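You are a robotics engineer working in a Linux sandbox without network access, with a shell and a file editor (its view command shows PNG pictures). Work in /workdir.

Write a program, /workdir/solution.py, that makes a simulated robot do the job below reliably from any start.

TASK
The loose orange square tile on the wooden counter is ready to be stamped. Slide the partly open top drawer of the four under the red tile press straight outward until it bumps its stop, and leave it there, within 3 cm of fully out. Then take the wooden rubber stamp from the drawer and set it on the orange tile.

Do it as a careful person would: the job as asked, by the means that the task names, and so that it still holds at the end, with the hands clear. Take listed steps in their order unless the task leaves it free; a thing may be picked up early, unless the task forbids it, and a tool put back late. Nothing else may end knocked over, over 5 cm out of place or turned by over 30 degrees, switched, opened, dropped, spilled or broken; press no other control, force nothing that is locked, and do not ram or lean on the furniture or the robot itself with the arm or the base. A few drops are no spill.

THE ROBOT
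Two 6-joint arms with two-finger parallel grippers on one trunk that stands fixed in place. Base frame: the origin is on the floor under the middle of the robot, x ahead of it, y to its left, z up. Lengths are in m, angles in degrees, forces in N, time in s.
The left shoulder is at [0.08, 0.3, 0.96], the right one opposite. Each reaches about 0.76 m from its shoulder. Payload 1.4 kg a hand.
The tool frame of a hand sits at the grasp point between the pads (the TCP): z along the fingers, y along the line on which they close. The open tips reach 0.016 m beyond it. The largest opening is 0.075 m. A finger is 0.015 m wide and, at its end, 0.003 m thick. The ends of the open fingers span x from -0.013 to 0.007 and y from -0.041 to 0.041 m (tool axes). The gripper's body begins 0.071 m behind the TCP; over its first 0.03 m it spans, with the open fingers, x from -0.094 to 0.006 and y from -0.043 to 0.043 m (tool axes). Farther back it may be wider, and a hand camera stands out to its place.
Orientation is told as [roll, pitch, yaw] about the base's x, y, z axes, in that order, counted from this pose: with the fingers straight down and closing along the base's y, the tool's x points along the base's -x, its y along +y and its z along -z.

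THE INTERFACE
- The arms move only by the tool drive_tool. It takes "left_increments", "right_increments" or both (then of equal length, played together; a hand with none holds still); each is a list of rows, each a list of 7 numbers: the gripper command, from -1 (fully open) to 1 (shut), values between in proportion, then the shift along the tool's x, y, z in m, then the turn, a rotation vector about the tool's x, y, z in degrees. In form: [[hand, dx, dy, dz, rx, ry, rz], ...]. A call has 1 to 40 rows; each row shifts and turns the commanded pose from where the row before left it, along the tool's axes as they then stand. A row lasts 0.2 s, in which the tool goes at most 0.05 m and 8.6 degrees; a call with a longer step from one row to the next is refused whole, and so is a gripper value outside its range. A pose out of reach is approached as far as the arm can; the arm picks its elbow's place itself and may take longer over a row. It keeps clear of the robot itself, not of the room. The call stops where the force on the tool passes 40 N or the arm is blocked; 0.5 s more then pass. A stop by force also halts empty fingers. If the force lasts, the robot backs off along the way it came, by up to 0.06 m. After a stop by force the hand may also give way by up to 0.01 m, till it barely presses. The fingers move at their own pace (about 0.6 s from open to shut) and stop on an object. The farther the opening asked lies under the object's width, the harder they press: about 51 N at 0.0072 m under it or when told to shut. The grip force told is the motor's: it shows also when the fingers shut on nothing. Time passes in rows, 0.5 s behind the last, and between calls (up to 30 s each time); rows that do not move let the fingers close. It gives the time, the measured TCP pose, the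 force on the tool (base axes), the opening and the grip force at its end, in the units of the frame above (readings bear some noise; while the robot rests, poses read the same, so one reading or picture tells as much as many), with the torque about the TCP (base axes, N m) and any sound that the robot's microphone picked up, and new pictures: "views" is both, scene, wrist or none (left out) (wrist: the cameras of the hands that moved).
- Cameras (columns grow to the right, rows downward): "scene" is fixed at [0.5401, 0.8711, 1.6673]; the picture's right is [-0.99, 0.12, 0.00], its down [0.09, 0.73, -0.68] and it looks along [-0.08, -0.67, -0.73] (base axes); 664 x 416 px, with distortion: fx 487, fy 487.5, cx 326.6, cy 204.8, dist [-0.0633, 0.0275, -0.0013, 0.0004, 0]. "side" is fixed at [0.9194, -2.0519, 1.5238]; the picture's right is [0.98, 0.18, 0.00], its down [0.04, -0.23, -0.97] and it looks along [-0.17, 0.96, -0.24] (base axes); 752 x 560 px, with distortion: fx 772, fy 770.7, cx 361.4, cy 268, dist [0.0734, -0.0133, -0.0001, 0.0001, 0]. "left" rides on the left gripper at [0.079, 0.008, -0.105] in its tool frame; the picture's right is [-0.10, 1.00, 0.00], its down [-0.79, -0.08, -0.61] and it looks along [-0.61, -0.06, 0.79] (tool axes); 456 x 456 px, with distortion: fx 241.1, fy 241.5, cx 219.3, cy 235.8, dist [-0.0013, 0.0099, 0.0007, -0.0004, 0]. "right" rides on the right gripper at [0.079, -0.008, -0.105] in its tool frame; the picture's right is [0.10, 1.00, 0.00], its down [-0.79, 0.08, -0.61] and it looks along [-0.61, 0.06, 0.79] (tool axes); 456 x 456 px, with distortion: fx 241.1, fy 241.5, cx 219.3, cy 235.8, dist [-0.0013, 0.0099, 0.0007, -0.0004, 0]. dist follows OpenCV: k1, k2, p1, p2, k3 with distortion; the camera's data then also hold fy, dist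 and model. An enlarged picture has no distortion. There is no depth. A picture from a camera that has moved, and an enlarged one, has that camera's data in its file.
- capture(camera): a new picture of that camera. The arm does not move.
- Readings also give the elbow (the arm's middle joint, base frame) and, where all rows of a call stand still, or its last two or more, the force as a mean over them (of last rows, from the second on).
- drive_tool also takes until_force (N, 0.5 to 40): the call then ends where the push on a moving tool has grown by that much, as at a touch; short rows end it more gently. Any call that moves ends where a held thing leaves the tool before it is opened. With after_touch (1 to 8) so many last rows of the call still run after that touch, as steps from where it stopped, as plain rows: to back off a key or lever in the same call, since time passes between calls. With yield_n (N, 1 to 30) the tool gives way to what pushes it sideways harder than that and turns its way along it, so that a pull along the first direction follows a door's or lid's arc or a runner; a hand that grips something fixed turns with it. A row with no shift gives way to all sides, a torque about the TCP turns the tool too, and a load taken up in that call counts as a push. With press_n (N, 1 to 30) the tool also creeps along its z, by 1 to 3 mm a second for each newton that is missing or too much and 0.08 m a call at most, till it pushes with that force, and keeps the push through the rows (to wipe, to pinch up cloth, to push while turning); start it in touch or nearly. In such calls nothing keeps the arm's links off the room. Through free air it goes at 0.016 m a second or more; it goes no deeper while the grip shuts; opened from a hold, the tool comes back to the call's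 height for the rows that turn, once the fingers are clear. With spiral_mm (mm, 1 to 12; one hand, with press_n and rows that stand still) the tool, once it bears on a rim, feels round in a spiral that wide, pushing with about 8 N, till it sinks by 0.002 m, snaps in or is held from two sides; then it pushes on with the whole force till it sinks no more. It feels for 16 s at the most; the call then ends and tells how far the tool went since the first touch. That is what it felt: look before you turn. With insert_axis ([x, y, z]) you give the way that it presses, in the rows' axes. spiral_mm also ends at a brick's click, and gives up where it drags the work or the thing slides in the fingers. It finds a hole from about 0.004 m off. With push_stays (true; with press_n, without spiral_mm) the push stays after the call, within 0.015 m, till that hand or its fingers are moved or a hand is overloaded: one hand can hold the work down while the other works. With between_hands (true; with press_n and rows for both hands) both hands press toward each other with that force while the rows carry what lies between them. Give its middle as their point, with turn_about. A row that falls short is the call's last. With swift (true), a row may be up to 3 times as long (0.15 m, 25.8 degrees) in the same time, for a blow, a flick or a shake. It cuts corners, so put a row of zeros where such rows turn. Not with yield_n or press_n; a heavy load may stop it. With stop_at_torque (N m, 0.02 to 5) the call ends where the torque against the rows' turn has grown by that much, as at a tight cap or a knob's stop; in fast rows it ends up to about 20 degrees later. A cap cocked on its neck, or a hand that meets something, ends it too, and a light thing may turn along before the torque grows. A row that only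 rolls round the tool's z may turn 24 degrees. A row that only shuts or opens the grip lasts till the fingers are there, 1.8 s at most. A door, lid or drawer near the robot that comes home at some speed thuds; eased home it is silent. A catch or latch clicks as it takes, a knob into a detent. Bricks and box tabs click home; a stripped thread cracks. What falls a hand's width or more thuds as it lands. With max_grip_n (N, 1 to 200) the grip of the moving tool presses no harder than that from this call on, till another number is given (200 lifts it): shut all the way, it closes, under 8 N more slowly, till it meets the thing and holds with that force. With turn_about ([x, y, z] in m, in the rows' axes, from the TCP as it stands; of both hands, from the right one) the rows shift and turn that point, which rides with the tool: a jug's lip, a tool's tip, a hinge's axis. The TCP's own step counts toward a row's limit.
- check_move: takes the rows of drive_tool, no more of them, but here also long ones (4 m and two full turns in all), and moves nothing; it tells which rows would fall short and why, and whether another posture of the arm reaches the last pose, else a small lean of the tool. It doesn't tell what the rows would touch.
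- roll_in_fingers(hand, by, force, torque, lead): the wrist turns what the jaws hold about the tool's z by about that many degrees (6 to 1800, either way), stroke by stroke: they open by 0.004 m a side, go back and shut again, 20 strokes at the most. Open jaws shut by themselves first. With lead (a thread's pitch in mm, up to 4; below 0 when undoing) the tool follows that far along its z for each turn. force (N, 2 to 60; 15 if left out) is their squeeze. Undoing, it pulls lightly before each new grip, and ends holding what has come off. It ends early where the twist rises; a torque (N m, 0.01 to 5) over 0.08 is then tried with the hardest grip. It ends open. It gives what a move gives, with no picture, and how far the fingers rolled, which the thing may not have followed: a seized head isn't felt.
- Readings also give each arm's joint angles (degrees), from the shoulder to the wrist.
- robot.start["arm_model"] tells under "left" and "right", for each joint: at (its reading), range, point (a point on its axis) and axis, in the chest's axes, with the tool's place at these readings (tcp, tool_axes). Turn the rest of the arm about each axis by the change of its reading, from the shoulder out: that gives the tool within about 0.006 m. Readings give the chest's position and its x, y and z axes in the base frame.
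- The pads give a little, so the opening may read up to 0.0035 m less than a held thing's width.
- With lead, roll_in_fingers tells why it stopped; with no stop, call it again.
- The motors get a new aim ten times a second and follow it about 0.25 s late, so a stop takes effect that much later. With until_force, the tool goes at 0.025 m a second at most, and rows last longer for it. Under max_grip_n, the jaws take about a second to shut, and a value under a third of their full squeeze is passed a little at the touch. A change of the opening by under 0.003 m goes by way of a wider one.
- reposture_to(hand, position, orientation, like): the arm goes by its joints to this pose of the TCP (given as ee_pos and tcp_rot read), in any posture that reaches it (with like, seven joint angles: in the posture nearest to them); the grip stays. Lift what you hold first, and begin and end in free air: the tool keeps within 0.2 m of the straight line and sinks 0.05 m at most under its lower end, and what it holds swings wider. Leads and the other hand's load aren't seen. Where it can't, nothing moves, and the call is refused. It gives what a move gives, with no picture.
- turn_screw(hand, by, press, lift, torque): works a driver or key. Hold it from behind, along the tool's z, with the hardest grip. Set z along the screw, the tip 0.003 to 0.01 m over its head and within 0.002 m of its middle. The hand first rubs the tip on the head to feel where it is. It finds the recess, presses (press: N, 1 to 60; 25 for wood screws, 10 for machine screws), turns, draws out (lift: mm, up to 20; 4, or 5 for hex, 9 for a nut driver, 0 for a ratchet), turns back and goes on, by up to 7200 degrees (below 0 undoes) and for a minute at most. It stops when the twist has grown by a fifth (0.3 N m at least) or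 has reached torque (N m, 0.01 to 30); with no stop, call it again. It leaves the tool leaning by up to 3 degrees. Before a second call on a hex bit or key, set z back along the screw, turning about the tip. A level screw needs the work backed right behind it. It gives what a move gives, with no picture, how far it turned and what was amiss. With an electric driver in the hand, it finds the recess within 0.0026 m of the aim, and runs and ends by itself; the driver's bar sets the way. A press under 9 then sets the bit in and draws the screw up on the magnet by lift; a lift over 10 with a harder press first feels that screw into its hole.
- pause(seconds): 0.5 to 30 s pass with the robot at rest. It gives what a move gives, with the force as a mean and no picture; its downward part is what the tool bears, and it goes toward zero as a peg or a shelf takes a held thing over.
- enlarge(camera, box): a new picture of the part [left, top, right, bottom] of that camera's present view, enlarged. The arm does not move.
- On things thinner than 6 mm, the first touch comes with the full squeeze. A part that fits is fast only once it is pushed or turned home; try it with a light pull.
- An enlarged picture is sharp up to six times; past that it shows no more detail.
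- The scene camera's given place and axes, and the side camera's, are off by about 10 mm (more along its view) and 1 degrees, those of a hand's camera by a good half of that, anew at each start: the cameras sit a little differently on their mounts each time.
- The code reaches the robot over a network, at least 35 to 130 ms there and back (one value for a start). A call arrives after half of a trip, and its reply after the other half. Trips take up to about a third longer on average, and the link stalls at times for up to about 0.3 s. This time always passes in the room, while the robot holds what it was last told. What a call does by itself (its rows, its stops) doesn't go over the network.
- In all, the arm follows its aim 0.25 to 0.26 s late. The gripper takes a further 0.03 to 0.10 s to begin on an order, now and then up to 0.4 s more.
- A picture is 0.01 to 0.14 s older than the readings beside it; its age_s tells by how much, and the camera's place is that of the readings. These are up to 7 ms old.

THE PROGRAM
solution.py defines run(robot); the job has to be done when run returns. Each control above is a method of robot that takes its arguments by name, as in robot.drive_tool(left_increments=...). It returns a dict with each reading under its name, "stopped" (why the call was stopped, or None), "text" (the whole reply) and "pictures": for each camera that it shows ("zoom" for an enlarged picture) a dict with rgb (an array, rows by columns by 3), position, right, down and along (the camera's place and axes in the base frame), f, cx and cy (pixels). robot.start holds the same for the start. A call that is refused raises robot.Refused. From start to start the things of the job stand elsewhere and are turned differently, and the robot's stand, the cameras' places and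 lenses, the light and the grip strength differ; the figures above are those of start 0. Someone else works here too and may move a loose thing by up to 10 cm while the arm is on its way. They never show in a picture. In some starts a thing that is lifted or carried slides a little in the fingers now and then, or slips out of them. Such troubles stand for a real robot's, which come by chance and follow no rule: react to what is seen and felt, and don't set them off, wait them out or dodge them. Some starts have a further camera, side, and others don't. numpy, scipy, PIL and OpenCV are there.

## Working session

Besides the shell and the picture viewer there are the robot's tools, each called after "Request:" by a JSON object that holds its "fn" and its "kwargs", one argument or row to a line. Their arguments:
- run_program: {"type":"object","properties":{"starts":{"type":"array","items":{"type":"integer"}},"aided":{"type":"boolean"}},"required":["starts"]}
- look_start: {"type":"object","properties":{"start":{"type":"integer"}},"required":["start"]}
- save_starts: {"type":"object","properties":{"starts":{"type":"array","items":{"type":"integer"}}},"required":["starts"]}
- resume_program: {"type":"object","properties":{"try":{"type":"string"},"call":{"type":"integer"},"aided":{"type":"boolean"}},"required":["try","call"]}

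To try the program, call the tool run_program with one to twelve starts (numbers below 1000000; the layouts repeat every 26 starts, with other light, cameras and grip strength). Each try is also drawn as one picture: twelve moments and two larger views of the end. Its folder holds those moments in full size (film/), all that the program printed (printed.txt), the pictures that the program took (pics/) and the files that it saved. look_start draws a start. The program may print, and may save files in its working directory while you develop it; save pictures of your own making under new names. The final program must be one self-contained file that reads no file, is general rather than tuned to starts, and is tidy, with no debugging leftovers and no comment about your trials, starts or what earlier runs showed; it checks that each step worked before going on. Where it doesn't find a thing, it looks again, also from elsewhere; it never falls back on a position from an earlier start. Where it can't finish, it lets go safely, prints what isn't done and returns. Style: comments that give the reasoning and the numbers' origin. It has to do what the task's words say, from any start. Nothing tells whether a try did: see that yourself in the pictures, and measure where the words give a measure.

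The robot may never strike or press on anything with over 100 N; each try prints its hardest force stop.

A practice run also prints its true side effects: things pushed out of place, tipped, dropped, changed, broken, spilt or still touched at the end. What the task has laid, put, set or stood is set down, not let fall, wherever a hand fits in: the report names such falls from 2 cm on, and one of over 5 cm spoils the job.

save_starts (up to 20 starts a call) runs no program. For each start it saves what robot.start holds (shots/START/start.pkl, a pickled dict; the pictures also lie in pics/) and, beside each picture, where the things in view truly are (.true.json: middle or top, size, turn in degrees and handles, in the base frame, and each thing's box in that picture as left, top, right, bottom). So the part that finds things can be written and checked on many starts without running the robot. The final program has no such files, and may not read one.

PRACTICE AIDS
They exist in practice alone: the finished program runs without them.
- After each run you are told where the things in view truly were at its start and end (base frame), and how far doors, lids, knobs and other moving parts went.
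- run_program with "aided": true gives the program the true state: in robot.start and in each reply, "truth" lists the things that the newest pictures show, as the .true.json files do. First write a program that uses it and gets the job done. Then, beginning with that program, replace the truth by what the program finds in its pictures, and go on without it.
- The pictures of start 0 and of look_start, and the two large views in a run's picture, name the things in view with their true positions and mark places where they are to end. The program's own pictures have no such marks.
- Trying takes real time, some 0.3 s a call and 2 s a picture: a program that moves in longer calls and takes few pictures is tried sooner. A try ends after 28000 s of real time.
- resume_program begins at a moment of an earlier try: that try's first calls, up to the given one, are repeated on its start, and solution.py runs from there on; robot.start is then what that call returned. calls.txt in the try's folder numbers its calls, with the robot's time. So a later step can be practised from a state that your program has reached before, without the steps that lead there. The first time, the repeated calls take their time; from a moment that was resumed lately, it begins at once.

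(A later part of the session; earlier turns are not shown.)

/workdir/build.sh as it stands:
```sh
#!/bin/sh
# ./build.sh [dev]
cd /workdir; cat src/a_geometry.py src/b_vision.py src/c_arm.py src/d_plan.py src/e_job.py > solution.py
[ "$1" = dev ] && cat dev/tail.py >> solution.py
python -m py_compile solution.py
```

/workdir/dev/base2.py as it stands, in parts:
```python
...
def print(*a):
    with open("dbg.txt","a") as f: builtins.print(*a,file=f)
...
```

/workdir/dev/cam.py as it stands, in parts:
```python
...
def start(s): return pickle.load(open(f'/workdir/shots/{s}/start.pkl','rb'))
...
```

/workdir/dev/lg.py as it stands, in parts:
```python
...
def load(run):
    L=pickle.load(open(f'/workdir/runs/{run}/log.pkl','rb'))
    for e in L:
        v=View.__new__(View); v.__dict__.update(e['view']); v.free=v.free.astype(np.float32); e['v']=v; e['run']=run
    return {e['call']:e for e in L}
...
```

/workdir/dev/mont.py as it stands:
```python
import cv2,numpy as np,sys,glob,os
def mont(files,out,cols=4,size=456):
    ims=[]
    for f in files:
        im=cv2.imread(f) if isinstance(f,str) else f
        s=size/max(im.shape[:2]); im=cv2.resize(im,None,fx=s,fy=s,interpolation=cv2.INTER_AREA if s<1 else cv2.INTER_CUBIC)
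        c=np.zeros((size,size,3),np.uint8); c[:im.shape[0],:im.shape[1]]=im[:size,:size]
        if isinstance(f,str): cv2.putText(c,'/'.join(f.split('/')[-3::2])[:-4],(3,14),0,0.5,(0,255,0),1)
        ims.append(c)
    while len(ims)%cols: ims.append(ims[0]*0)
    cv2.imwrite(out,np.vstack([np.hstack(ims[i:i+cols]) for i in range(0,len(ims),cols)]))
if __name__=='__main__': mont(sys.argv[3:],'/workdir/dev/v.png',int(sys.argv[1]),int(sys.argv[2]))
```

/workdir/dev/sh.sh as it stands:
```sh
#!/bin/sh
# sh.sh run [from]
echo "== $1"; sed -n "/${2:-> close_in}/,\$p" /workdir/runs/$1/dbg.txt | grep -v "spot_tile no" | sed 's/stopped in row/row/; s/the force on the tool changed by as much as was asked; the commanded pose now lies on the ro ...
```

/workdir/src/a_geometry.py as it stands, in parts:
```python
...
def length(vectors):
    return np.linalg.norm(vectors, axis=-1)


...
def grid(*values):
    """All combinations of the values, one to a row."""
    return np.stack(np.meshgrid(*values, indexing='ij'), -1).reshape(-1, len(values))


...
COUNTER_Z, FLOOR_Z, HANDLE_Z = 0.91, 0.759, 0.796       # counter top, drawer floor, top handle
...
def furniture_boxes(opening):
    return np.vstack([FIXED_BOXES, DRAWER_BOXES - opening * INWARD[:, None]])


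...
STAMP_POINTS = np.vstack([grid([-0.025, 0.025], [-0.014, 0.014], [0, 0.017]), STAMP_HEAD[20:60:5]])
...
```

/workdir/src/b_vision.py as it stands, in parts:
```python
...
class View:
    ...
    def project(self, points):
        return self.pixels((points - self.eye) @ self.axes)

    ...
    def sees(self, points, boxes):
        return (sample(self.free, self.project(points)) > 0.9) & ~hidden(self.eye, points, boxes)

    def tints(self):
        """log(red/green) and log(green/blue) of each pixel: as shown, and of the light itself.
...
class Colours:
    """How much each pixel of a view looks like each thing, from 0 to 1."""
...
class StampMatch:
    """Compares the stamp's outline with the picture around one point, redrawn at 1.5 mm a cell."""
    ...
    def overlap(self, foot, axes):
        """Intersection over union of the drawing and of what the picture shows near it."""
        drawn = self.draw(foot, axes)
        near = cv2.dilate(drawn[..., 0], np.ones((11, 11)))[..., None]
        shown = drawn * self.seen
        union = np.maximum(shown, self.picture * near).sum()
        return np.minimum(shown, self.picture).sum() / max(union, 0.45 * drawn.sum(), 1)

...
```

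```bash
cd /workdir; grep -n "spot_tile" runs/015_start13/dbg.txt | grep -v " no" | cut -c1-170; dev/sh.sh 015_start5 'DROP' 170 | head -40
```

```text
5: 20.1  spot_tile [0.058 0.209 0.921] TRUE [0.055 0.213 0.915] yaw 112.0 tilt 0 
25: 70.0   spot_tile [0.056 0.211 0.921] TRUE [0.055 0.213 0.915] yaw 112.0 tilt 0 
47:118.0   spot_tile [0.079 0.196 0.921] TRUE [0.079 0.194 0.915] yaw 113.0 tilt 0 
53:128.4   spot_tile [0.081 0.19  0.921] TRUE [0.079 0.194 0.915] yaw 113.0 tilt 0 
== 015_start5
 94.1 DROP at [0.071 0.156 1.009] 0.929
 95.5 SOUND ['heard: thud']
 97.0 haul held False w 0.0002 ov 0.00 mid [0.072 0.154 0.946] tilt 0 yaw 0 TRUE [-0.094 -0.005 0.773] yaw -213.0 tilt 89 
 97.0 > put_back
 97.0 > leave_stamp
100.8 > seek_stamp
108.0 look l #57 fit 0.59 d [ 0 -1 0] mm 0.8 deg op 
108.0 spot_stamp False ov 0.00 TRUE [-0.094 -0.005 0.773] yaw -213.0 tilt 89 
116.5 look l #60 fit 0.53 d [-2 -2 -2] mm 0.3 deg op 
116.5 spot_tile [0.161 0.215 0.921] TRUE [0.158 0.216 0.915] yaw 85.0 tilt 0 
116.5 spot_stamp False ov 0.00 TRUE [-0.094 -0.005 0.773] yaw -213.0 tilt 89 
121.9 look l #63 fit 0.53 d [-2 1 2] mm 0.3 deg op 
121.9 spot_tile [0.161 0.214 0.921] TRUE [0.158 0.216 0.915] yaw 85.0 tilt 0 
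121.9 spot_stamp True ov 0.72 mid [-0.093 -0.008 0.773] tilt 90 yaw 147 TRUE [-0.094 -0.005 0.773] yaw -213.0 tilt 89 
126.6 look l #66 fit 0.52 d [3 0 3] mm 0.4 deg op 
126.6 spot_stamp False ov 0.64 TRUE [-0.094 -0.005 0.773] yaw -213.0 tilt 89 
130.2 look l #69 fit 0.60 d [-1 3 1] mm 0.6 deg op 
130.2 spot_stamp True ov 0.76 mid [-0.097 -0.008 0.773] tilt 90 yaw 146 TRUE [-0.094 -0.005 0.773] yaw -213.0 tilt 89 
133.5 look l #72 fit 0.62 d [ 0 0 -1] mm 0.7 deg op 
133.5 spot_stamp True ov 0.80 mid [-0.095 -0.007 0.773] tilt 90 yaw 146 TRUE [-0.094 -0.005 0.773] yaw -213.0 tilt 89 
133.5 > close_in
136.5 plan_grip to [0.161 0.214 0.921] 72 az -105 dip 50 roll -0 slant 0 gap 0.007 q [ 15. 71. 45. 36. 63. -38.] 
140.8 look l #76 fit 0.65 d [ 0 2 -3] mm 0.5 deg op 
140.8 spot_stamp False ov 0.52 TRUE [-0.094 -0.005 0.773] yaw -213.0 tilt 89 
140.8 > leave_stamp
144.7 > seek_stamp
148.3 look l #81 fit 0.60 d [2 0 3] mm 0.2 deg op 
148.3 spot_stamp True ov 0.80 mid [-0.095 -0.006 0.773] tilt 90 yaw 146 TRUE [-0.094 -0.005 0.773] yaw -213.0 tilt 89 
148.3 > close_in
151.2 plan_grip to [0.161 0.214 0.921] 72 az -105 dip 50 roll -0 slant 0 gap 0.007 q [ 16. 71. 45. 36. 63. -38.] 
155.6 look l #85 fit 0.60 d [ 1 1 -1] mm 0.3 deg op 
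155.6 spot_stamp False ov 0.63 TRUE [-0.094 -0.005 0.773] yaw -213.0 tilt 89 
155.6 > leave_stamp
159.1 > seek_stamp
162.7 look l #90 fit 0.59 d [ 0 -1 0] mm 0.3 deg op 
162.7 spot_stamp True ov 0.80 mid [-0.094 -0.005 0.773] tilt 90 yaw 146 TRUE [-0.094 -0.005 0.773] yaw -213.0 tilt 89 
162.7 > close_in
165.3 plan_grip to [0.161 0.214 0.921] 72 az -105 dip 50 roll -0 slant 0 gap 0.007 q [ 16. 71. 45. 36. 63. -38.] 
169.8 look l #94 fit 0.61 d [-1 -1 0] mm 0.1 deg op 
```

```bash
cd /workdir; sed -n 20,46p runs/015_start13/dbg.txt | cut -c1-190; ls runs/015_start13/film runs/015_start13/pics | head -60; sed -n 45,64p runs/015_start13/calls.txt | cut -c1-200
```

```text
 62.8  look r #32 fit 0.59 d [ 1 -5  1] mm 0.5 deg op 0.474 (1.2s)
 65.1  look r #34 fit 0.59 d [ 1 -2  1] mm 0.2 deg op  
 65.1  spot_stamp True ov 0.86 mid [-0.02   0.079  0.794] tilt 0 yaw 101 TRUE [-0.024  0.078  0.795] yaw -78.0 tilt 0 
 65.1  > seek_stamp
 70.0   look l #37 fit 0.60 d [3 1 2] mm 0.3 deg op  
 70.0   spot_tile [0.056 0.211 0.921] TRUE [0.055 0.213 0.915] yaw 112.0 tilt 0 
 70.0   spot_stamp True ov 0.93 mid [-0.024  0.075  0.794] tilt 0 yaw 100 TRUE [-0.024  0.078  0.795] yaw -78.0 tilt 0 
 70.0  > close_in
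 72.6   plan_grip to [0.056 0.211 0.921] 72 az -0 dip 45 roll 180 slant 0 gap 0.034 q [  30.   79.   33.   53.  135. -113.] 
 84.5   look l #42 fit 0.49 d [ 1 -2  1] mm 0.9 deg op  
 84.5   spot_stamp True ov 0.92 mid [-0.023  0.077  0.794] tilt 0 yaw 102 TRUE [-0.024  0.078  0.795] yaw -78.0 tilt 0 
 86.5   settle l err [-0.9 -0.   1.4] mm 0.8 deg 
 87.6   look l #45 fit 0.00 d [0 0 0] mm 0.0 deg op  
 87.6   spot_stamp True ov 0.91 mid [-0.021  0.078  0.794] tilt 0 yaw 102 TRUE [-0.024  0.078  0.795] yaw -78.0 tilt 0 
 92.6   settle l err [ 0.3  1.5 -0.2] mm 0.5 deg 
 94.0  open_to l 0.0257 at [-0.021  0.077  0.826] az -0 dip 45 roll 180 slant 0 
 97.8  look l #54 fit 0.00 d [0 0 0] mm 0.0 deg op  
 97.8  spot_tile no 
 97.8  haul held True w 0.0257 ov 0.94 mid [-0.042  0.078  0.819] tilt 1 yaw 103 TRUE [-0.045  0.082  0.814] yaw -77.0 tilt 1 
 97.8  > carry_to_tile
101.4   DROP at [-0.067  0.096  0.968] 0.419
102.7   SOUND ['heard: thud']
104.1   haul held False w 0.0000 ov 0.00 mid [-0.067  0.096  0.794] tilt 0 yaw 0 TRUE [ 0.018 -0.175  0.779] yaw 110.0 tilt 105 
104.1  > put_back
104.1  > leave_stamp
109.9  > seek_stamp
118.0   look l #62 fit 0.58 d [-2 -1 -3] mm 0.2 deg op  
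runs/015_start13/film:
00_0s.png
01_18s.png
02_28s.png
03_44s.png
04_62s.png
05_88s.png
06_98s.png
07_117s.png
08_139s.png
09_168s.png
10_187s.png
11_215s.png

runs/015_start13/pics:
000_left.json
000_left.png
000_right.json
000_right.png
000_scene.json
000_scene.png
000_side.json
000_side.png
007_left.json
007_left.png
010_right.json
010_right.png
012_right.json
012_right.png
015_right.json
015_right.png
017_left.json
017_left.png
023_right.json
023_right.png
027_right.json
027_right.png
043_right.json
043_right.png
045_right.json
045_right.png
049_left.json
049_left.png
055_left.json
055_left.png
059_left.json
059_left.png
070_left.json
070_left.png
081_left.json
081_left.png
085_left.json
085_left.png
088_left.json
088_left.png
092_left.json
092_left.png
095_left.json
095_left.png
099_left.json
45 87.6 s capture
46 89.7 s drive_tool
47 90.6 s drive_tool
48 91.6 s drive_tool
49 92.6 s drive_tool
50 94.0 s drive_tool
51 95.5 s drive_tool
52 96.7 s drive_tool
53 97.8 s pause
54 97.8 s capture
55 101.4 s drive_tool
56 102.7 s drive_tool
57 104.1 s drive_tool
58 106.9 s drive_tool
59 109.9 s drive_tool
60 116.9 s drive_tool
61 118.0 s pause
62 118.0 s capture
63 122.1 s drive_tool
64 123.2 s pause
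```

View /workdir/runs/015_start13/film.png

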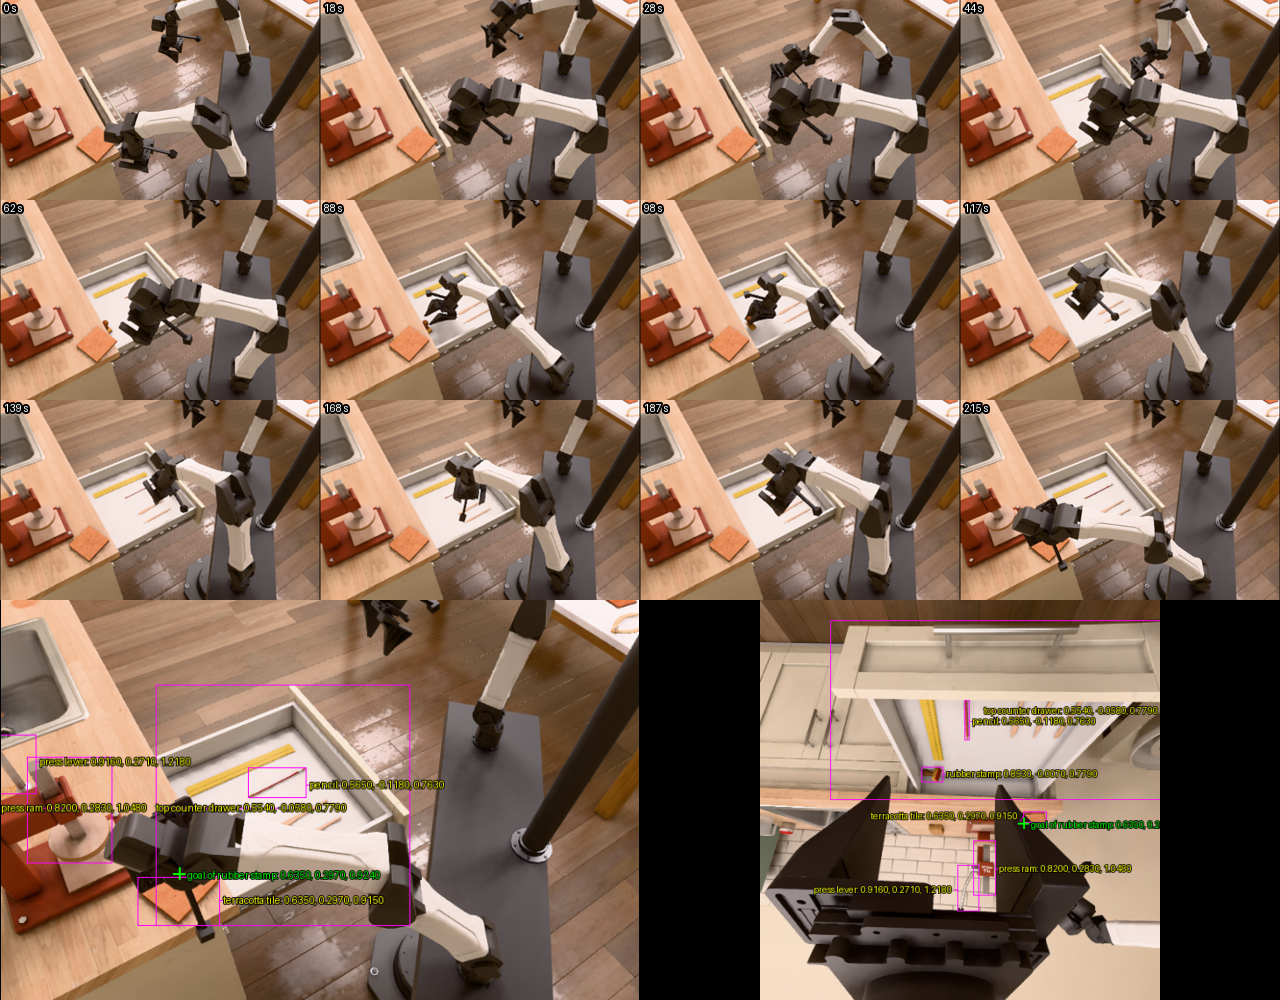

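```bash
cd /workdir; cat > solution.py <<'EOF'
def run(robot):
    r = robot.capture(camera='scene')
    t = r.get('truth') or robot.start.get('truth')
    t = t['things'] if isinstance(t, dict) else t
    print([(x['name'], x['centre'], x.get('yaw')) for x in t if 'tile' in x['name']])
    print(robot.start.get('left_ee_pos'), robot.start.get('left_tcp_rot'))
EOF
```

```text
(no output)
```

Request:
{"fn": "resume_program", "kwargs": {
  "try": "015_start13",
  "call": 59,
  "aided": true
}}

```text
start 13: the program ran to its end; ended at 110 s after 1 calls; force stops 0; side effects: stamp was dropped, not set down; picture: runs/016_start13/film.png
truly, at the start (base frame, m): top counter drawer middle [0.819, 0.207, 0.779], slid to 0.1 (shut 0.0, open 0.475); terracotta tile middle [0.605, 0.293, 0.915], turned 157.0 degrees; round-end wooden modelling tool middle [0.658, 0.319, 0.762], turned 45.0 degrees; pointed wooden modelling tool middle [0.701, 0.276, 0.762], turned 47.0 degrees; slant-end wooden modelling tool middle [0.743, 0.234, 0.762], turned 49.0 degrees; small ring mould middle [0.759, 0.331, 0.632], turned 45.0 degrees
truly, at the end (base frame, m): top counter drawer middle [0.554, -0.058, 0.779], slid to 0.475 (shut 0.0, open 0.475); rubber stamp middle [0.853, -0.007, 0.779], turned 155.0 degrees; terracotta tile middle [0.635, 0.297, 0.915], turned 158.0 degrees; slant-end wooden modelling tool middle [0.478, -0.031, 0.762], turned 49.0 degrees; pointed wooden modelling tool middle [0.436, 0.011, 0.762], turned 47.0 degrees; round-end wooden modelling tool middle [0.393, 0.054, 0.762], turned 45.0 degrees; press ram middle [0.82, 0.283, 1.048], slid to -0.0 (shut 0.0, open 0.05); pencil middle [0.565, -0.118, 0.763], turned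 48.0 degrees; ruler middle [0.671, -0.139, 0.761], turned 45.0 degrees; press lever middle [0.916, 0.271, 1.218], turned to -0.0 degrees (shut 0.0, open 100.0)
truly, parts that move: top counter drawer slides from 0 (shut) to 475 (open) mm: 100 at the start, 100 to 475 on the way, 475 at the end; press ram slides from 0 (shut) to 50 (open) mm: -0 at the start, -0 to -0 on the way, -0 at the end; second counter drawer slides from 0 (shut) to 475 (open) mm: 0 at the start, 0 to 0 on the way, 0 at the end; third counter drawer slides from 0 (shut) to 475 (open) mm: 0 at the start, 0 to 0 on the way, 0 at the end; press lever turns from 0 (shut) to 100 (open) degrees: -0 at the start, -0 to -0 on the way, -0 at the end
[('terracotta tile', [0.635, 0.297, 0.915], 158.0)]
[0.566, 0.0885, 1.0136] [13.7, 45.9, -120.9]
```

Request:
{"fn": "resume_program", "kwargs": {
  "try": "015_start13",
  "call": 55,
  "aided": true
}}

```text
start 13: the program ran to its end; ended at 101 s after 1 calls; force stops 0; side effects: stamp is still touched; picture: runs/017_start13/film.png
truly, at the start (base frame, m): top counter drawer middle [0.819, 0.207, 0.779], slid to 0.1 (shut 0.0, open 0.475); terracotta tile middle [0.605, 0.293, 0.915], turned 157.0 degrees; round-end wooden modelling tool middle [0.658, 0.319, 0.762], turned 45.0 degrees; pointed wooden modelling tool middle [0.701, 0.276, 0.762], turned 47.0 degrees; slant-end wooden modelling tool middle [0.743, 0.234, 0.762], turned 49.0 degrees; small ring mould middle [0.759, 0.331, 0.632], turned 45.0 degrees
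truly, at the end (base frame, m): top counter drawer middle [0.554, -0.058, 0.779], slid to 0.475 (shut 0.0, open 0.475); rubber stamp middle [0.601, 0.119, 0.938], turned -27.0 degrees; terracotta tile middle [0.635, 0.297, 0.915], turned 158.0 degrees; slant-end wooden modelling tool middle [0.478, -0.031, 0.762], turned 49.0 degrees; pointed wooden modelling tool middle [0.436, 0.011, 0.762], turned 47.0 degrees; press ram middle [0.82, 0.283, 1.048], slid to -0.0 (shut 0.0, open 0.05); round-end wooden modelling tool middle [0.393, 0.054, 0.762], turned 45.0 degrees; pencil middle [0.565, -0.118, 0.763], turned 48.0 degrees; ruler middle [0.671, -0.139, 0.761], turned 45.0 degrees; small ring mould middle [0.759, 0.331, 0.632], turned 45.0 degrees; press lever middle [0.916, 0.271, 1.218], turned to -0.0 degrees (shut 0.0, open 100.0)
truly, parts that move: top counter drawer slides from 0 (shut) to 475 (open) mm: 100 at the start, 100 to 475 on the way, 475 at the end; press ram slides from 0 (shut) to 50 (open) mm: -0 at the start, -0 to -0 on the way, -0 at the end; second counter drawer slides from 0 (shut) to 475 (open) mm: 0 at the start, 0 to 0 on the way, 0 at the end; third counter drawer slides from 0 (shut) to 475 (open) mm: 0 at the start, 0 to 0 on the way, 0 at the end; press lever turns from 0 (shut) to 100 (open) degrees: -0 at the start, -0 to -0 on the way, -0 at the end
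[('terracotta tile', [0.635, 0.297, 0.915], 158.0)]
[0.5979, 0.1165, 0.9708] [8.8, 46.0, -124.4]
```

```bash
cd /workdir; for d in runs/0*; do [ -f $d/dbg.txt ] || continue; python - "$d" <<'EOF'
import sys,re,numpy as np
d=sys.argv[1]; P=[]
for l in open(d+'/dbg.txt'):
    m=re.search(r'spot_tile \[([^\]]*)\]',l)
    if m: P.append((l.split()[0],np.array(m.group(1).split(),float)))
if P:
    A=np.array([p for _,p in P]); s=np.linalg.norm(A-A[0],axis=1)
    if s.max()>0.012: print(d,[(t,p[:2].tolist()) for t,p in P])
EOF
done; ls runs | tr '\n' ' '
```

```text
runs/012_start31 [('10.0', [0.163, 0.213]), ('76.7', [0.158, 0.214]), ('92.0', [0.193, 0.188]), ('114.5', [0.156, 0.216]), ('118.0', [0.159, 0.224]), ('135.1', [0.16, 0.213])]
runs/015_start13 [('20.1', [0.058, 0.209]), ('70.0', [0.056, 0.211]), ('118.0', [0.079, 0.196]), ('128.4', [0.081, 0.19])]
003_start2 004_start2 005_start0 005_start25 006_start1 006_start10 006_start11 006_start12 006_start13 006_start14 006_start15 006_start17 006_start18 006_start19 006_start3 006_start4 007_start20 007_start22 007_start23 007_start8 008_start25 009_start15 009_start25 009_start3 010_start2 010_start4 010_start9 011_start11 011_start15 011_start2 011_start25 011_start4 011_start8 012_start26 012_start27 012_start29 012_start31 012_start32 012_start41 013_start31 014_start111 014_start114 014_start116 014_start117 014_start118 014_start120 014_start121 014_start122 014_start123 014_start124 014_start125 014_start126 015_start1 015_start13 015_start16 015_start20 015_start22 015_start5 016_start13 017_start13 
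```

```bash
cd /workdir; ./build.sh; cat dev/w9.py; cd dev; python w9.py 015_start5:76,85,94,81
```

```text
"""w9.py RUN:call,... : edges + stamp fits, without truth"""
from w6 import *
ims=[]
for a in sys.argv[1:]:
    run,cs=a.split(':'); L=load(run)
    for c in map(int,cs.split(',')):
        e=L[c]; v=e['v']; im=bgr(v).copy()
        for ed in furniture_edges(e['opening']):
            p=np.linspace(*ed,60); p=p[v.sees(p,furniture_boxes(e['opening']))]
            for q in v.project(p): cv2.circle(im,tuple(q.round().astype(int)),0,(0,255,0))
        ims.append(im); S['all']=[]
        t=find_tile(v,furniture_boxes(e['opening'])) or e['tile']
        if e['load'] is None: r=find_stamp(v,e['opening'],t,e['stamp'])
        else:
            p,R=e['pose']; r=follow_held_stamp(v,(p+R@e['load'][0],R@e['load'][1]),R[:,1],e['opening'],t)
        ov=sorted(S['all'],key=lambda x:-x[0])
        print(run,c,v.eye,[('%.2f'%o,(p[0]+.0355*p[1][:,2]).round(3).tolist(),round(np.degrees(np.arccos(min(1,p[1][2,2]))))) for o,p,m in ov[:5]])
        for o,p,m in ov[:2]: ims.append(show(m,p))
        while len(ims)%3: ims.append(im*0)
mont(ims,'v.png',6,320)
015_start5 76 [-0.03   0.181  0.846] [('0.52', [-0.102, -0.017, 0.773], 90), ('0.48', [-0.113, -0.034, 0.778], 107), ('0.47', [-0.104, -0.027, 0.773], 90)]
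015_start5 85 [-0.027  0.18   0.848] [('0.63', [-0.097, -0.007, 0.773], 90)]
015_start5 94 [-0.031  0.179  0.85 ] [('0.57', [-0.099, -0.01, 0.773], 90)]
015_start5 81 [-0.189  0.183  0.989] [('0.80', [-0.095, -0.006, 0.773], 90), ('0.79', [-0.095, -0.006, 0.773], 90), ('0.71', [-0.097, -0.001, 0.778], 107), ('0.38', [-0.14, -0.125, 0.773], 90)]
```

View /workdir/dev/v.png

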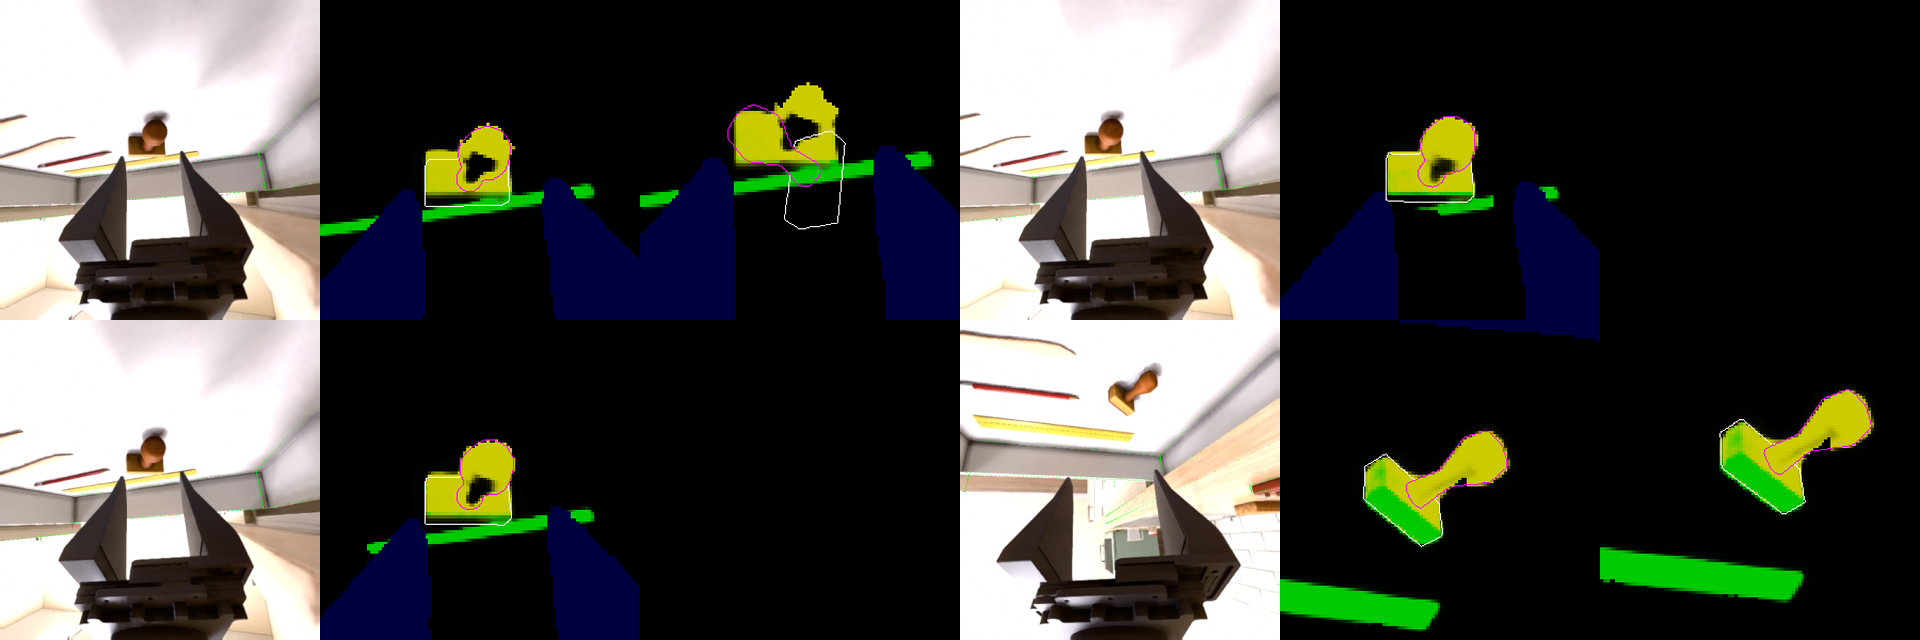

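```bash
cd /workdir; grep -n "carry\|lower\|spot_tile" runs/006_start13/dbg.txt 2>/dev/null | cut -c1-150 | head; cat runs/006_start13/printed.txt | tail -5 | cut -c1-200; cat dev/w6.py dev/lg.py; cat > dev/y1.py <<'EOF'
from w6 import *
import glob,os
for d in sorted(glob.glob('../runs/01[45]_*')):
    run=os.path.basename(d); L=load(run); out=[]
    for c,e in L.items():
        if e['hand']!='left' or e['stamp'] is None or e['load'] is not None: continue
        v=e['v']; foot,axes=e['stamp']
        if length(v.eye-foot)>0.225: continue
        level=(foot[2]+STAMP_POINTS@axes[2]).min()
        m=StampMatch(v,Colours(v),foot+.035*axes[:,2],furniture_boxes(e['opening']),level,e['tile'])
        sh=[m.overlap(foot+s,axes) for s in 0.02*np.array([[1,0,0],[-1,0,0],[0,1,0],[0,-1,0]])]
        out.append('%d: %.2f (%.2f)'%(c,m.overlap(foot,axes),max(sh)))
    print(run,' '.join(out))
EOF
cd dev; python y1.py
```

```text
from w5 import *
import time
def setcast(es):
    c={}
    for e in es:
        v=e['v']; h=e.get('hand') or e['tag'][0]; v.cast=np.zeros(2)
        if c.get(h) is None: c[h]=colour_cast(v,furniture_boxes(e['opening']))
        if c[h] is not None: v.cast=c[h]
S={}
_fit=StampMatch.fit
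def fit(s,*a,**k):
    r=_fit(s,*a,**k); S.setdefault('all',[]).append((r[0],r[1],s)); return r
StampMatch.fit=fit
def show(m,pose):
    p=m.picture; d=m.draw(*pose)
    im=np.dstack([.25*(1-m.seen[...,0]),p[...,0]*.8,p[...,1]*.8]); im=cv2.resize((im*255).astype(np.uint8),(300,300),interpolation=cv2.INTER_NEAREST)
    for i,c in ((0,(255,255,255)),(1,(255,0,255))):
        cs=cv2.findContours((cv2.resize(d[...,i],(300,300))>.5).astype(np.uint8),cv2.RETR_LIST,cv2.CHAIN_APPROX_NONE)[0]; cv2.drawContours(im,cs,-1,c,1)
    return im
def test(e,ims=None):
    v=e['v']; B=furniture_boxes(e['opening']); t=find_tile(v,B); tt=true(e,'terracotta tile')
    txt=' T'+('None' if t is None else str(((t[0]-tt[0])[:2]*1000).round().astype(int)))
    if e['opening']>.4 and e.get('load') is None:
        S['all']=[]; t0=time.time(); r=find_stamp(v,e['opening'],(tt[0],about(UP,np.radians(tt[1]))),None); ts=true(e,'rubber stamp')
        ov=sorted(S['all'],key=lambda x:-x[0]); wrong=[o for o,p,m in ov if p[1][2,2]<.9 or length(p[0]+.0355*UP-ts[0])>.02]
        txt+=' S'+('None' if r is None else str(((r[0]+.0355*r[1][:,2]-ts[0])*1000).round().astype(int))+'%d'%((np.degrees(turn_of(r[1])[2])-ts[1]+90)%180-90)+('' if r[1][2,2]>.9 else 'LYING'))
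        txt+=' %.2f/%.2f %.1fs'%(ov[0][0] if ov else 0,max(wrong+[0]),time.time()-t0)
        if ims is not None and ov: ims.append(show(ov[0][2],ov[0][1]))
    return txt
if __name__=='__main__':
    D=old()
    for s in sorted({e['s'] for e in D}):
        es=[e for e in D if e['s']==s]; setcast(es)
        print(s,*('|'+e['tag']+test(e) for e in es if e['tag']!='R1'))
    ims=[]
    for run in ('010_start2','010_start4','010_start9'):
        L=load(run); setcast(L.values())
        for c,e in L.items():
            if e['hand']=='left': print(run,c,test(e,ims))
    mont(ims,'v.png',6,300)
import pickle,sys,glob,numpy as np,cv2
sys.path.insert(0,'/workdir/dev')
G={}
exec(''.join(open(f'/workdir/src/{n}.py').read() for n in('a_geometry','b_vision','c_arm','d_plan')),G)
globals().update({k:v for k,v in G.items() if not k.startswith('__')})
from mont import mont
np.set_printoptions(precision=3,suppress=True,linewidth=200)
C45=about(UP,np.pi/4)
def load(run):
    L=pickle.load(open(f'/workdir/runs/{run}/log.pkl','rb'))
    for e in L:
        v=View.__new__(View); v.__dict__.update(e['view']); v.free=v.free.astype(np.float32); e['v']=v; e['run']=run
    return {e['call']:e for e in L}
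def true(e,name):
    x=e['true'].get(name)
    if x is None or 'o' not in e['true']: return None
    return (np.array(x['centre'])-e['true']['o'])@C45, x['yaw']-45, x['tilt']
def bgr(v): return np.ascontiguousarray(v.rgb[...,::-1])
014_start111 40: 0.58 (0.62) 43: 0.87 (0.50)
014_start114 40: 0.73 (0.53) 43: 0.78 (0.61)
014_start116 41: 0.80 (0.68) 44: 0.84 (0.60)
014_start117 47: 0.81 (0.29)
014_start118 41: 0.72 (0.57) 44: 0.84 (0.61)
014_start120 41: 0.80 (0.64) 44: 0.81 (0.62)
014_start121 41: 0.76 (0.37) 46: 0.89 (0.30)
014_start122 40: 0.83 (0.29) 43: 0.89 (0.29)
014_start123 41: 0.74 (0.68) 44: 0.82 (0.67)
014_start124 45: 0.88 (0.30)
014_start125 41: 0.63 (0.58) 44: 0.77 (0.58)
014_start126 41: 0.78 (0.62) 44: 0.77 (0.63)
015_start1 41: 0.82 (0.63) 44: 0.79 (0.61)
015_start13 45: 0.81 (0.32) 74: 0.00 (0.00) 98: 0.00 (0.00)
015_start16 41: 0.80 (0.68) 45: 0.74 (0.63)
015_start20 62: 0.79 (0.59) 65: 0.86 (0.62)
015_start22 41: 0.83 (0.63) 44: 0.69 (0.62) 67: 0.74 (0.43) 70: 0.80 (0.37)
015_start5 40: 0.74 (0.63) 43: 0.74 (0.58)
```

```bash
cd /workdir/dev; cat > y2.py <<'EOF'
from w6 import *
L=load('015_start5'); ims=[]
for c in (76,85,94,81):
    e=L[c]; v=e['v']; foot,axes=e['stamp']; q=v.project(foot+.035*axes[:,2]).astype(int)
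    sl=np.s_[q[1]-40:q[1]+40,q[0]-40:q[0]+40]; C=Colours(v); sh,li=v.tints()
    up=lambda a:cv2.resize(a,(320,320),interpolation=cv2.INTER_NEAREST)
    g=lambda a:up(cv2.cvtColor((np.clip(a[sl],0,1)*255).astype(np.uint8),cv2.COLOR_GRAY2BGR))
    ims+=[up(bgr(v)[sl]),g(C.stamp),g(C.block),g(li[...,0]/1.5),g(li[...,1]/2),g(sh[...,0])]
    if c==85:
        print(v.cast)
        for y in range(q[1]-20,q[1]+25,4): print(y,*['%s %s'%(v.rgb[y,x],li[y,x].round(2)) for x in (q[0]-22,q[0]+4)])
mont(ims,'v.png',6,260)
EOF
python y2.py
```

```text
[-0.25 -0.06]
179 [255 255 255] [0.25 0.06] [103  51  11] [1.34 0.9 ]
183 [254 253 254] [0.26 0.06] [105  52   7] [1.38 1.04]
187 [242 233 236] [0.33 0.04] [110  55   8] [1.4  1.08]
191 [122 108 106] [0.47 0.09] [112  53   4] [1.5  1.19]
195 [63 35  2] [0.98 0.77] [150  78  21] [1.41 1.14]
199 [89 51  5] [1.11 1.11] [234 152 113] [1.15 0.63]
203 [95 58  7] [1.06 1.18] [239 158 121] [1.12 0.56]
207 [106  66   9] [1.06 1.28] [152  90  52] [1.15 0.72]
211 [117  71  13] [1.11 1.26] [83 45  0] [1.23 1.23]
215 [131  81  19] [1.1  1.28] [113  70  10] [1.1  1.35]
219 [252 219 147] [0.54 0.9 ] [244 203 128] [0.61 0.99]
223 [255 255 241] [0.25 0.2 ] [242 215 132] [0.47 1.02]
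```

View /workdir/dev/v.png

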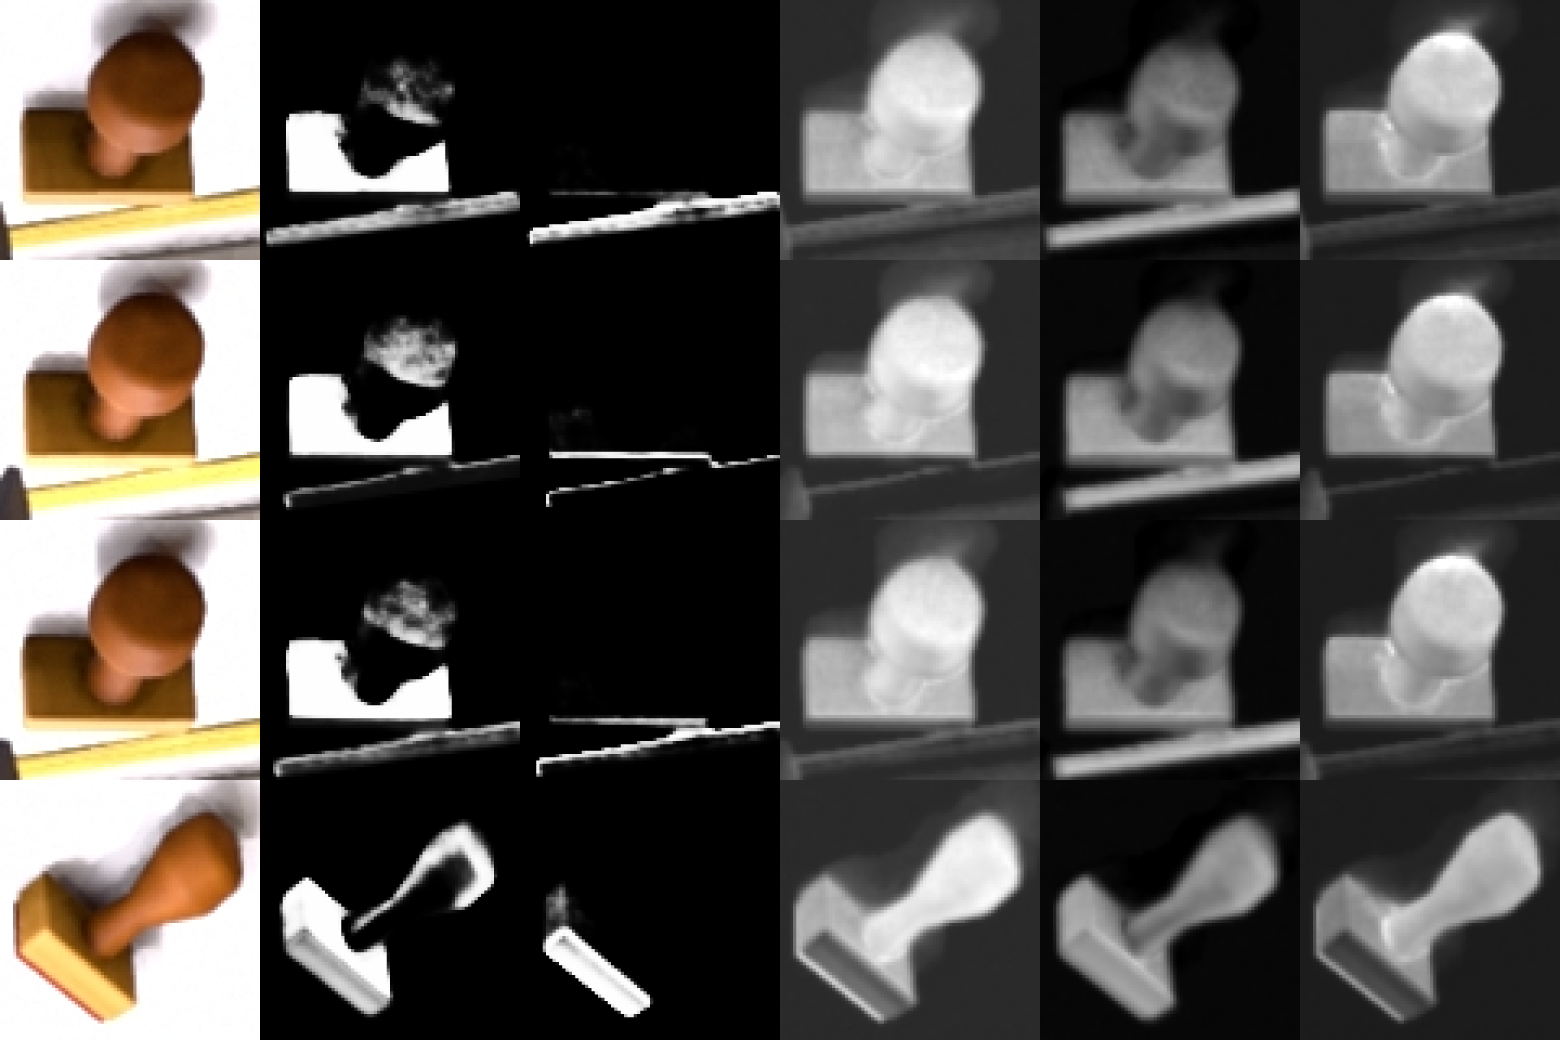

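```bash
cd /workdir/dev; cat > y3.py <<'EOF'
from w6 import *
import glob,os
def counter(v,B):
    points = grid(np.arange(0.01, 0.6, 0.01), np.arange(-0.3, 0.28, 0.01), [COUNTER_Z])
    px = v.project(points[v.sees(points, B)]).astype(int)
    if len(px)<500: return None
    c=v.cast; v.cast=np.zeros(2); t=v.tints()[1][px[:,1],px[:,0]]; v.cast=c
    rgb=v.rgb[px[:,1],px[:,0]]
    return np.median(t,0)-[.36,.42], np.median(rgb,0).astype(int)
for d in sorted(glob.glob('../runs/01[245]_*')):
    run=os.path.basename(d); L=load(run); out=[]
    for h in('left','right'):
        r=[x for x in (counter(e['v'],furniture_boxes(e['opening'])) for e in L.values() if e['hand']==h) if x]
        out.append(h[0]+' '+' '.join('%s%s'%(a.round(2),b) for a,b in r[:3 if h=='left' else 1]))
    print(run[4:],*out)
EOF
python y3.py
```

```text
start26 l [ 0.06 -0.02][192 153 124] [-0.  -0.1][197 165 140] [0.07 0.01][145 111  86] r [ 0.02 -0.07][241 203 171]
start27 l [0.11 0.01][189 148 118] [ 0.09 -0.02][225 183 149] [0.2  0.03][201 144 102] r [ 0.05 -0.07][246 203 171]
start29 l [0.08 0.03][235 189 151] [0.2  0.05][184 136 110] [0.09 0.  ][197 157 127] r [-0.02 -0.07][204 173 144]
start31 l [ 0.06 -0.  ][179 143 115] [ 0.05 -0.  ][164 131 103] [0.06 0.  ][183 148 118] r [-0.04 -0.12][178 152 130]
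start32 l [0.19 0.08][218 164 128] [0.22 0.06][211 160 122] [0.18 0.06][210 160 124] r [ 0.09 -0.01][246 200 164]
start41 l [0.11 0.05][203 160 127] [ 0.07 -0.03][212 172 141] [0.08 0.03][205 166 132] r [ 0.06 -0.01][230 188 152]
start111 l [0.12 0.07][158 121  90] [0.17 0.11][164 122  89] [0.14 0.1 ][173 133 100] r [0.08 0.02][226 183 147]
start114 l [0.09 0.09][214 169 131] [0.06 0.07][215 176 137] [0.17 0.12][199 146 107] r [0.08 0.02][230 186 147]
start116 l [ 0.01 -0.11][190 154 132] [-0.02 -0.15][192 161 140] [ 0.01 -0.11][179 147 126] r [-0.03 -0.13][227 193 167]
start117 l [0.18 0.11][223 170 130] [0.11 0.07][252 198 155] [0.19 0.14][215 165 124] r [ 0.02 -0.03][211 176 144]
start118 l [0.21 0.1 ][216 160 122] [0.2  0.08][222 161 122] [0.22 0.13][246 186 141] r [0.14 0.  ][243 192 156]
start120 l [0.19 0.01][231 175 140] [ 0.13 -0.03][205 156 127] [0.19 0.02][220 168 135] r [-0.01 -0.12][220 187 161]
start121 l [0.2  0.12][226 170 129] [0.18 0.07][247 192 150] [0.25 0.19][233 173 126] r [ 0.05 -0.02][242 201 166]
start122 l [0.18 0.09][198 149 113] [0.16 0.06][207 160 123] [0.18 0.08][179 134 101] r [0.06 0.03][252 207 166]
start123 l [ 0.07 -0.13][203 163 141] [ 0.05 -0.14][235 194 168] [ 0.07 -0.15][201 154 133] r [-0.04 -0.24][250 215 197]
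start124 l [0.11 0.03][176 135 105] [0.15 0.07][162 123  92] [0.12 0.04][175 135 105] r [ 0.   -0.06][201 169 141]
start125 l [ 0.04 -0.04][179 144 117] [ 0.09 -0.04][165 126  99] [ 0.11 -0.  ][171 130 100] r [ 0.04 -0.04][191 157 129]
start126 l [ 0.13 -0.02][173 131 105] [ 0.1  -0.06][162 126 102] [ 0.13 -0.02][171 130 105] r [ 0.08 -0.05][240 196 163]
start1 l [0.25 0.09][183 132  99] [0.26 0.11][189 135 100] [0.26 0.1 ][188 138 102] r [0.05 0.04][225 185 147]
start13 l [0.13 0.04][177 136 105] [0.12 0.  ][178 142 113] [0.21 0.04][198 150 116] r [ 0.17 -0.02][187 143 114]
start16 l [-0.02 -0.04][174 145 119] [0.07 0.03][174 140 109] r [-0.01 -0.07][230 196 166]
start20 l [ 0.05 -0.04][224 181 149] [ 0.03 -0.06][235 194 162] [ 0.03 -0.05][242 199 166] r [-0.02 -0.11][248 212 183]
start22 l [0.16 0.05][184 138 106] [0.15 0.04][222 174 137] [0.14 0.02][220 173 139] r [ 0.11 -0.  ][253 203 165]
start5 l [-0.25 -0.06][255 242 204] [-0.16 -0.05][254 231 196] [-0.05 -0.04][254 220 184] r [-0.04 -0.1 ][254 219 188]
```

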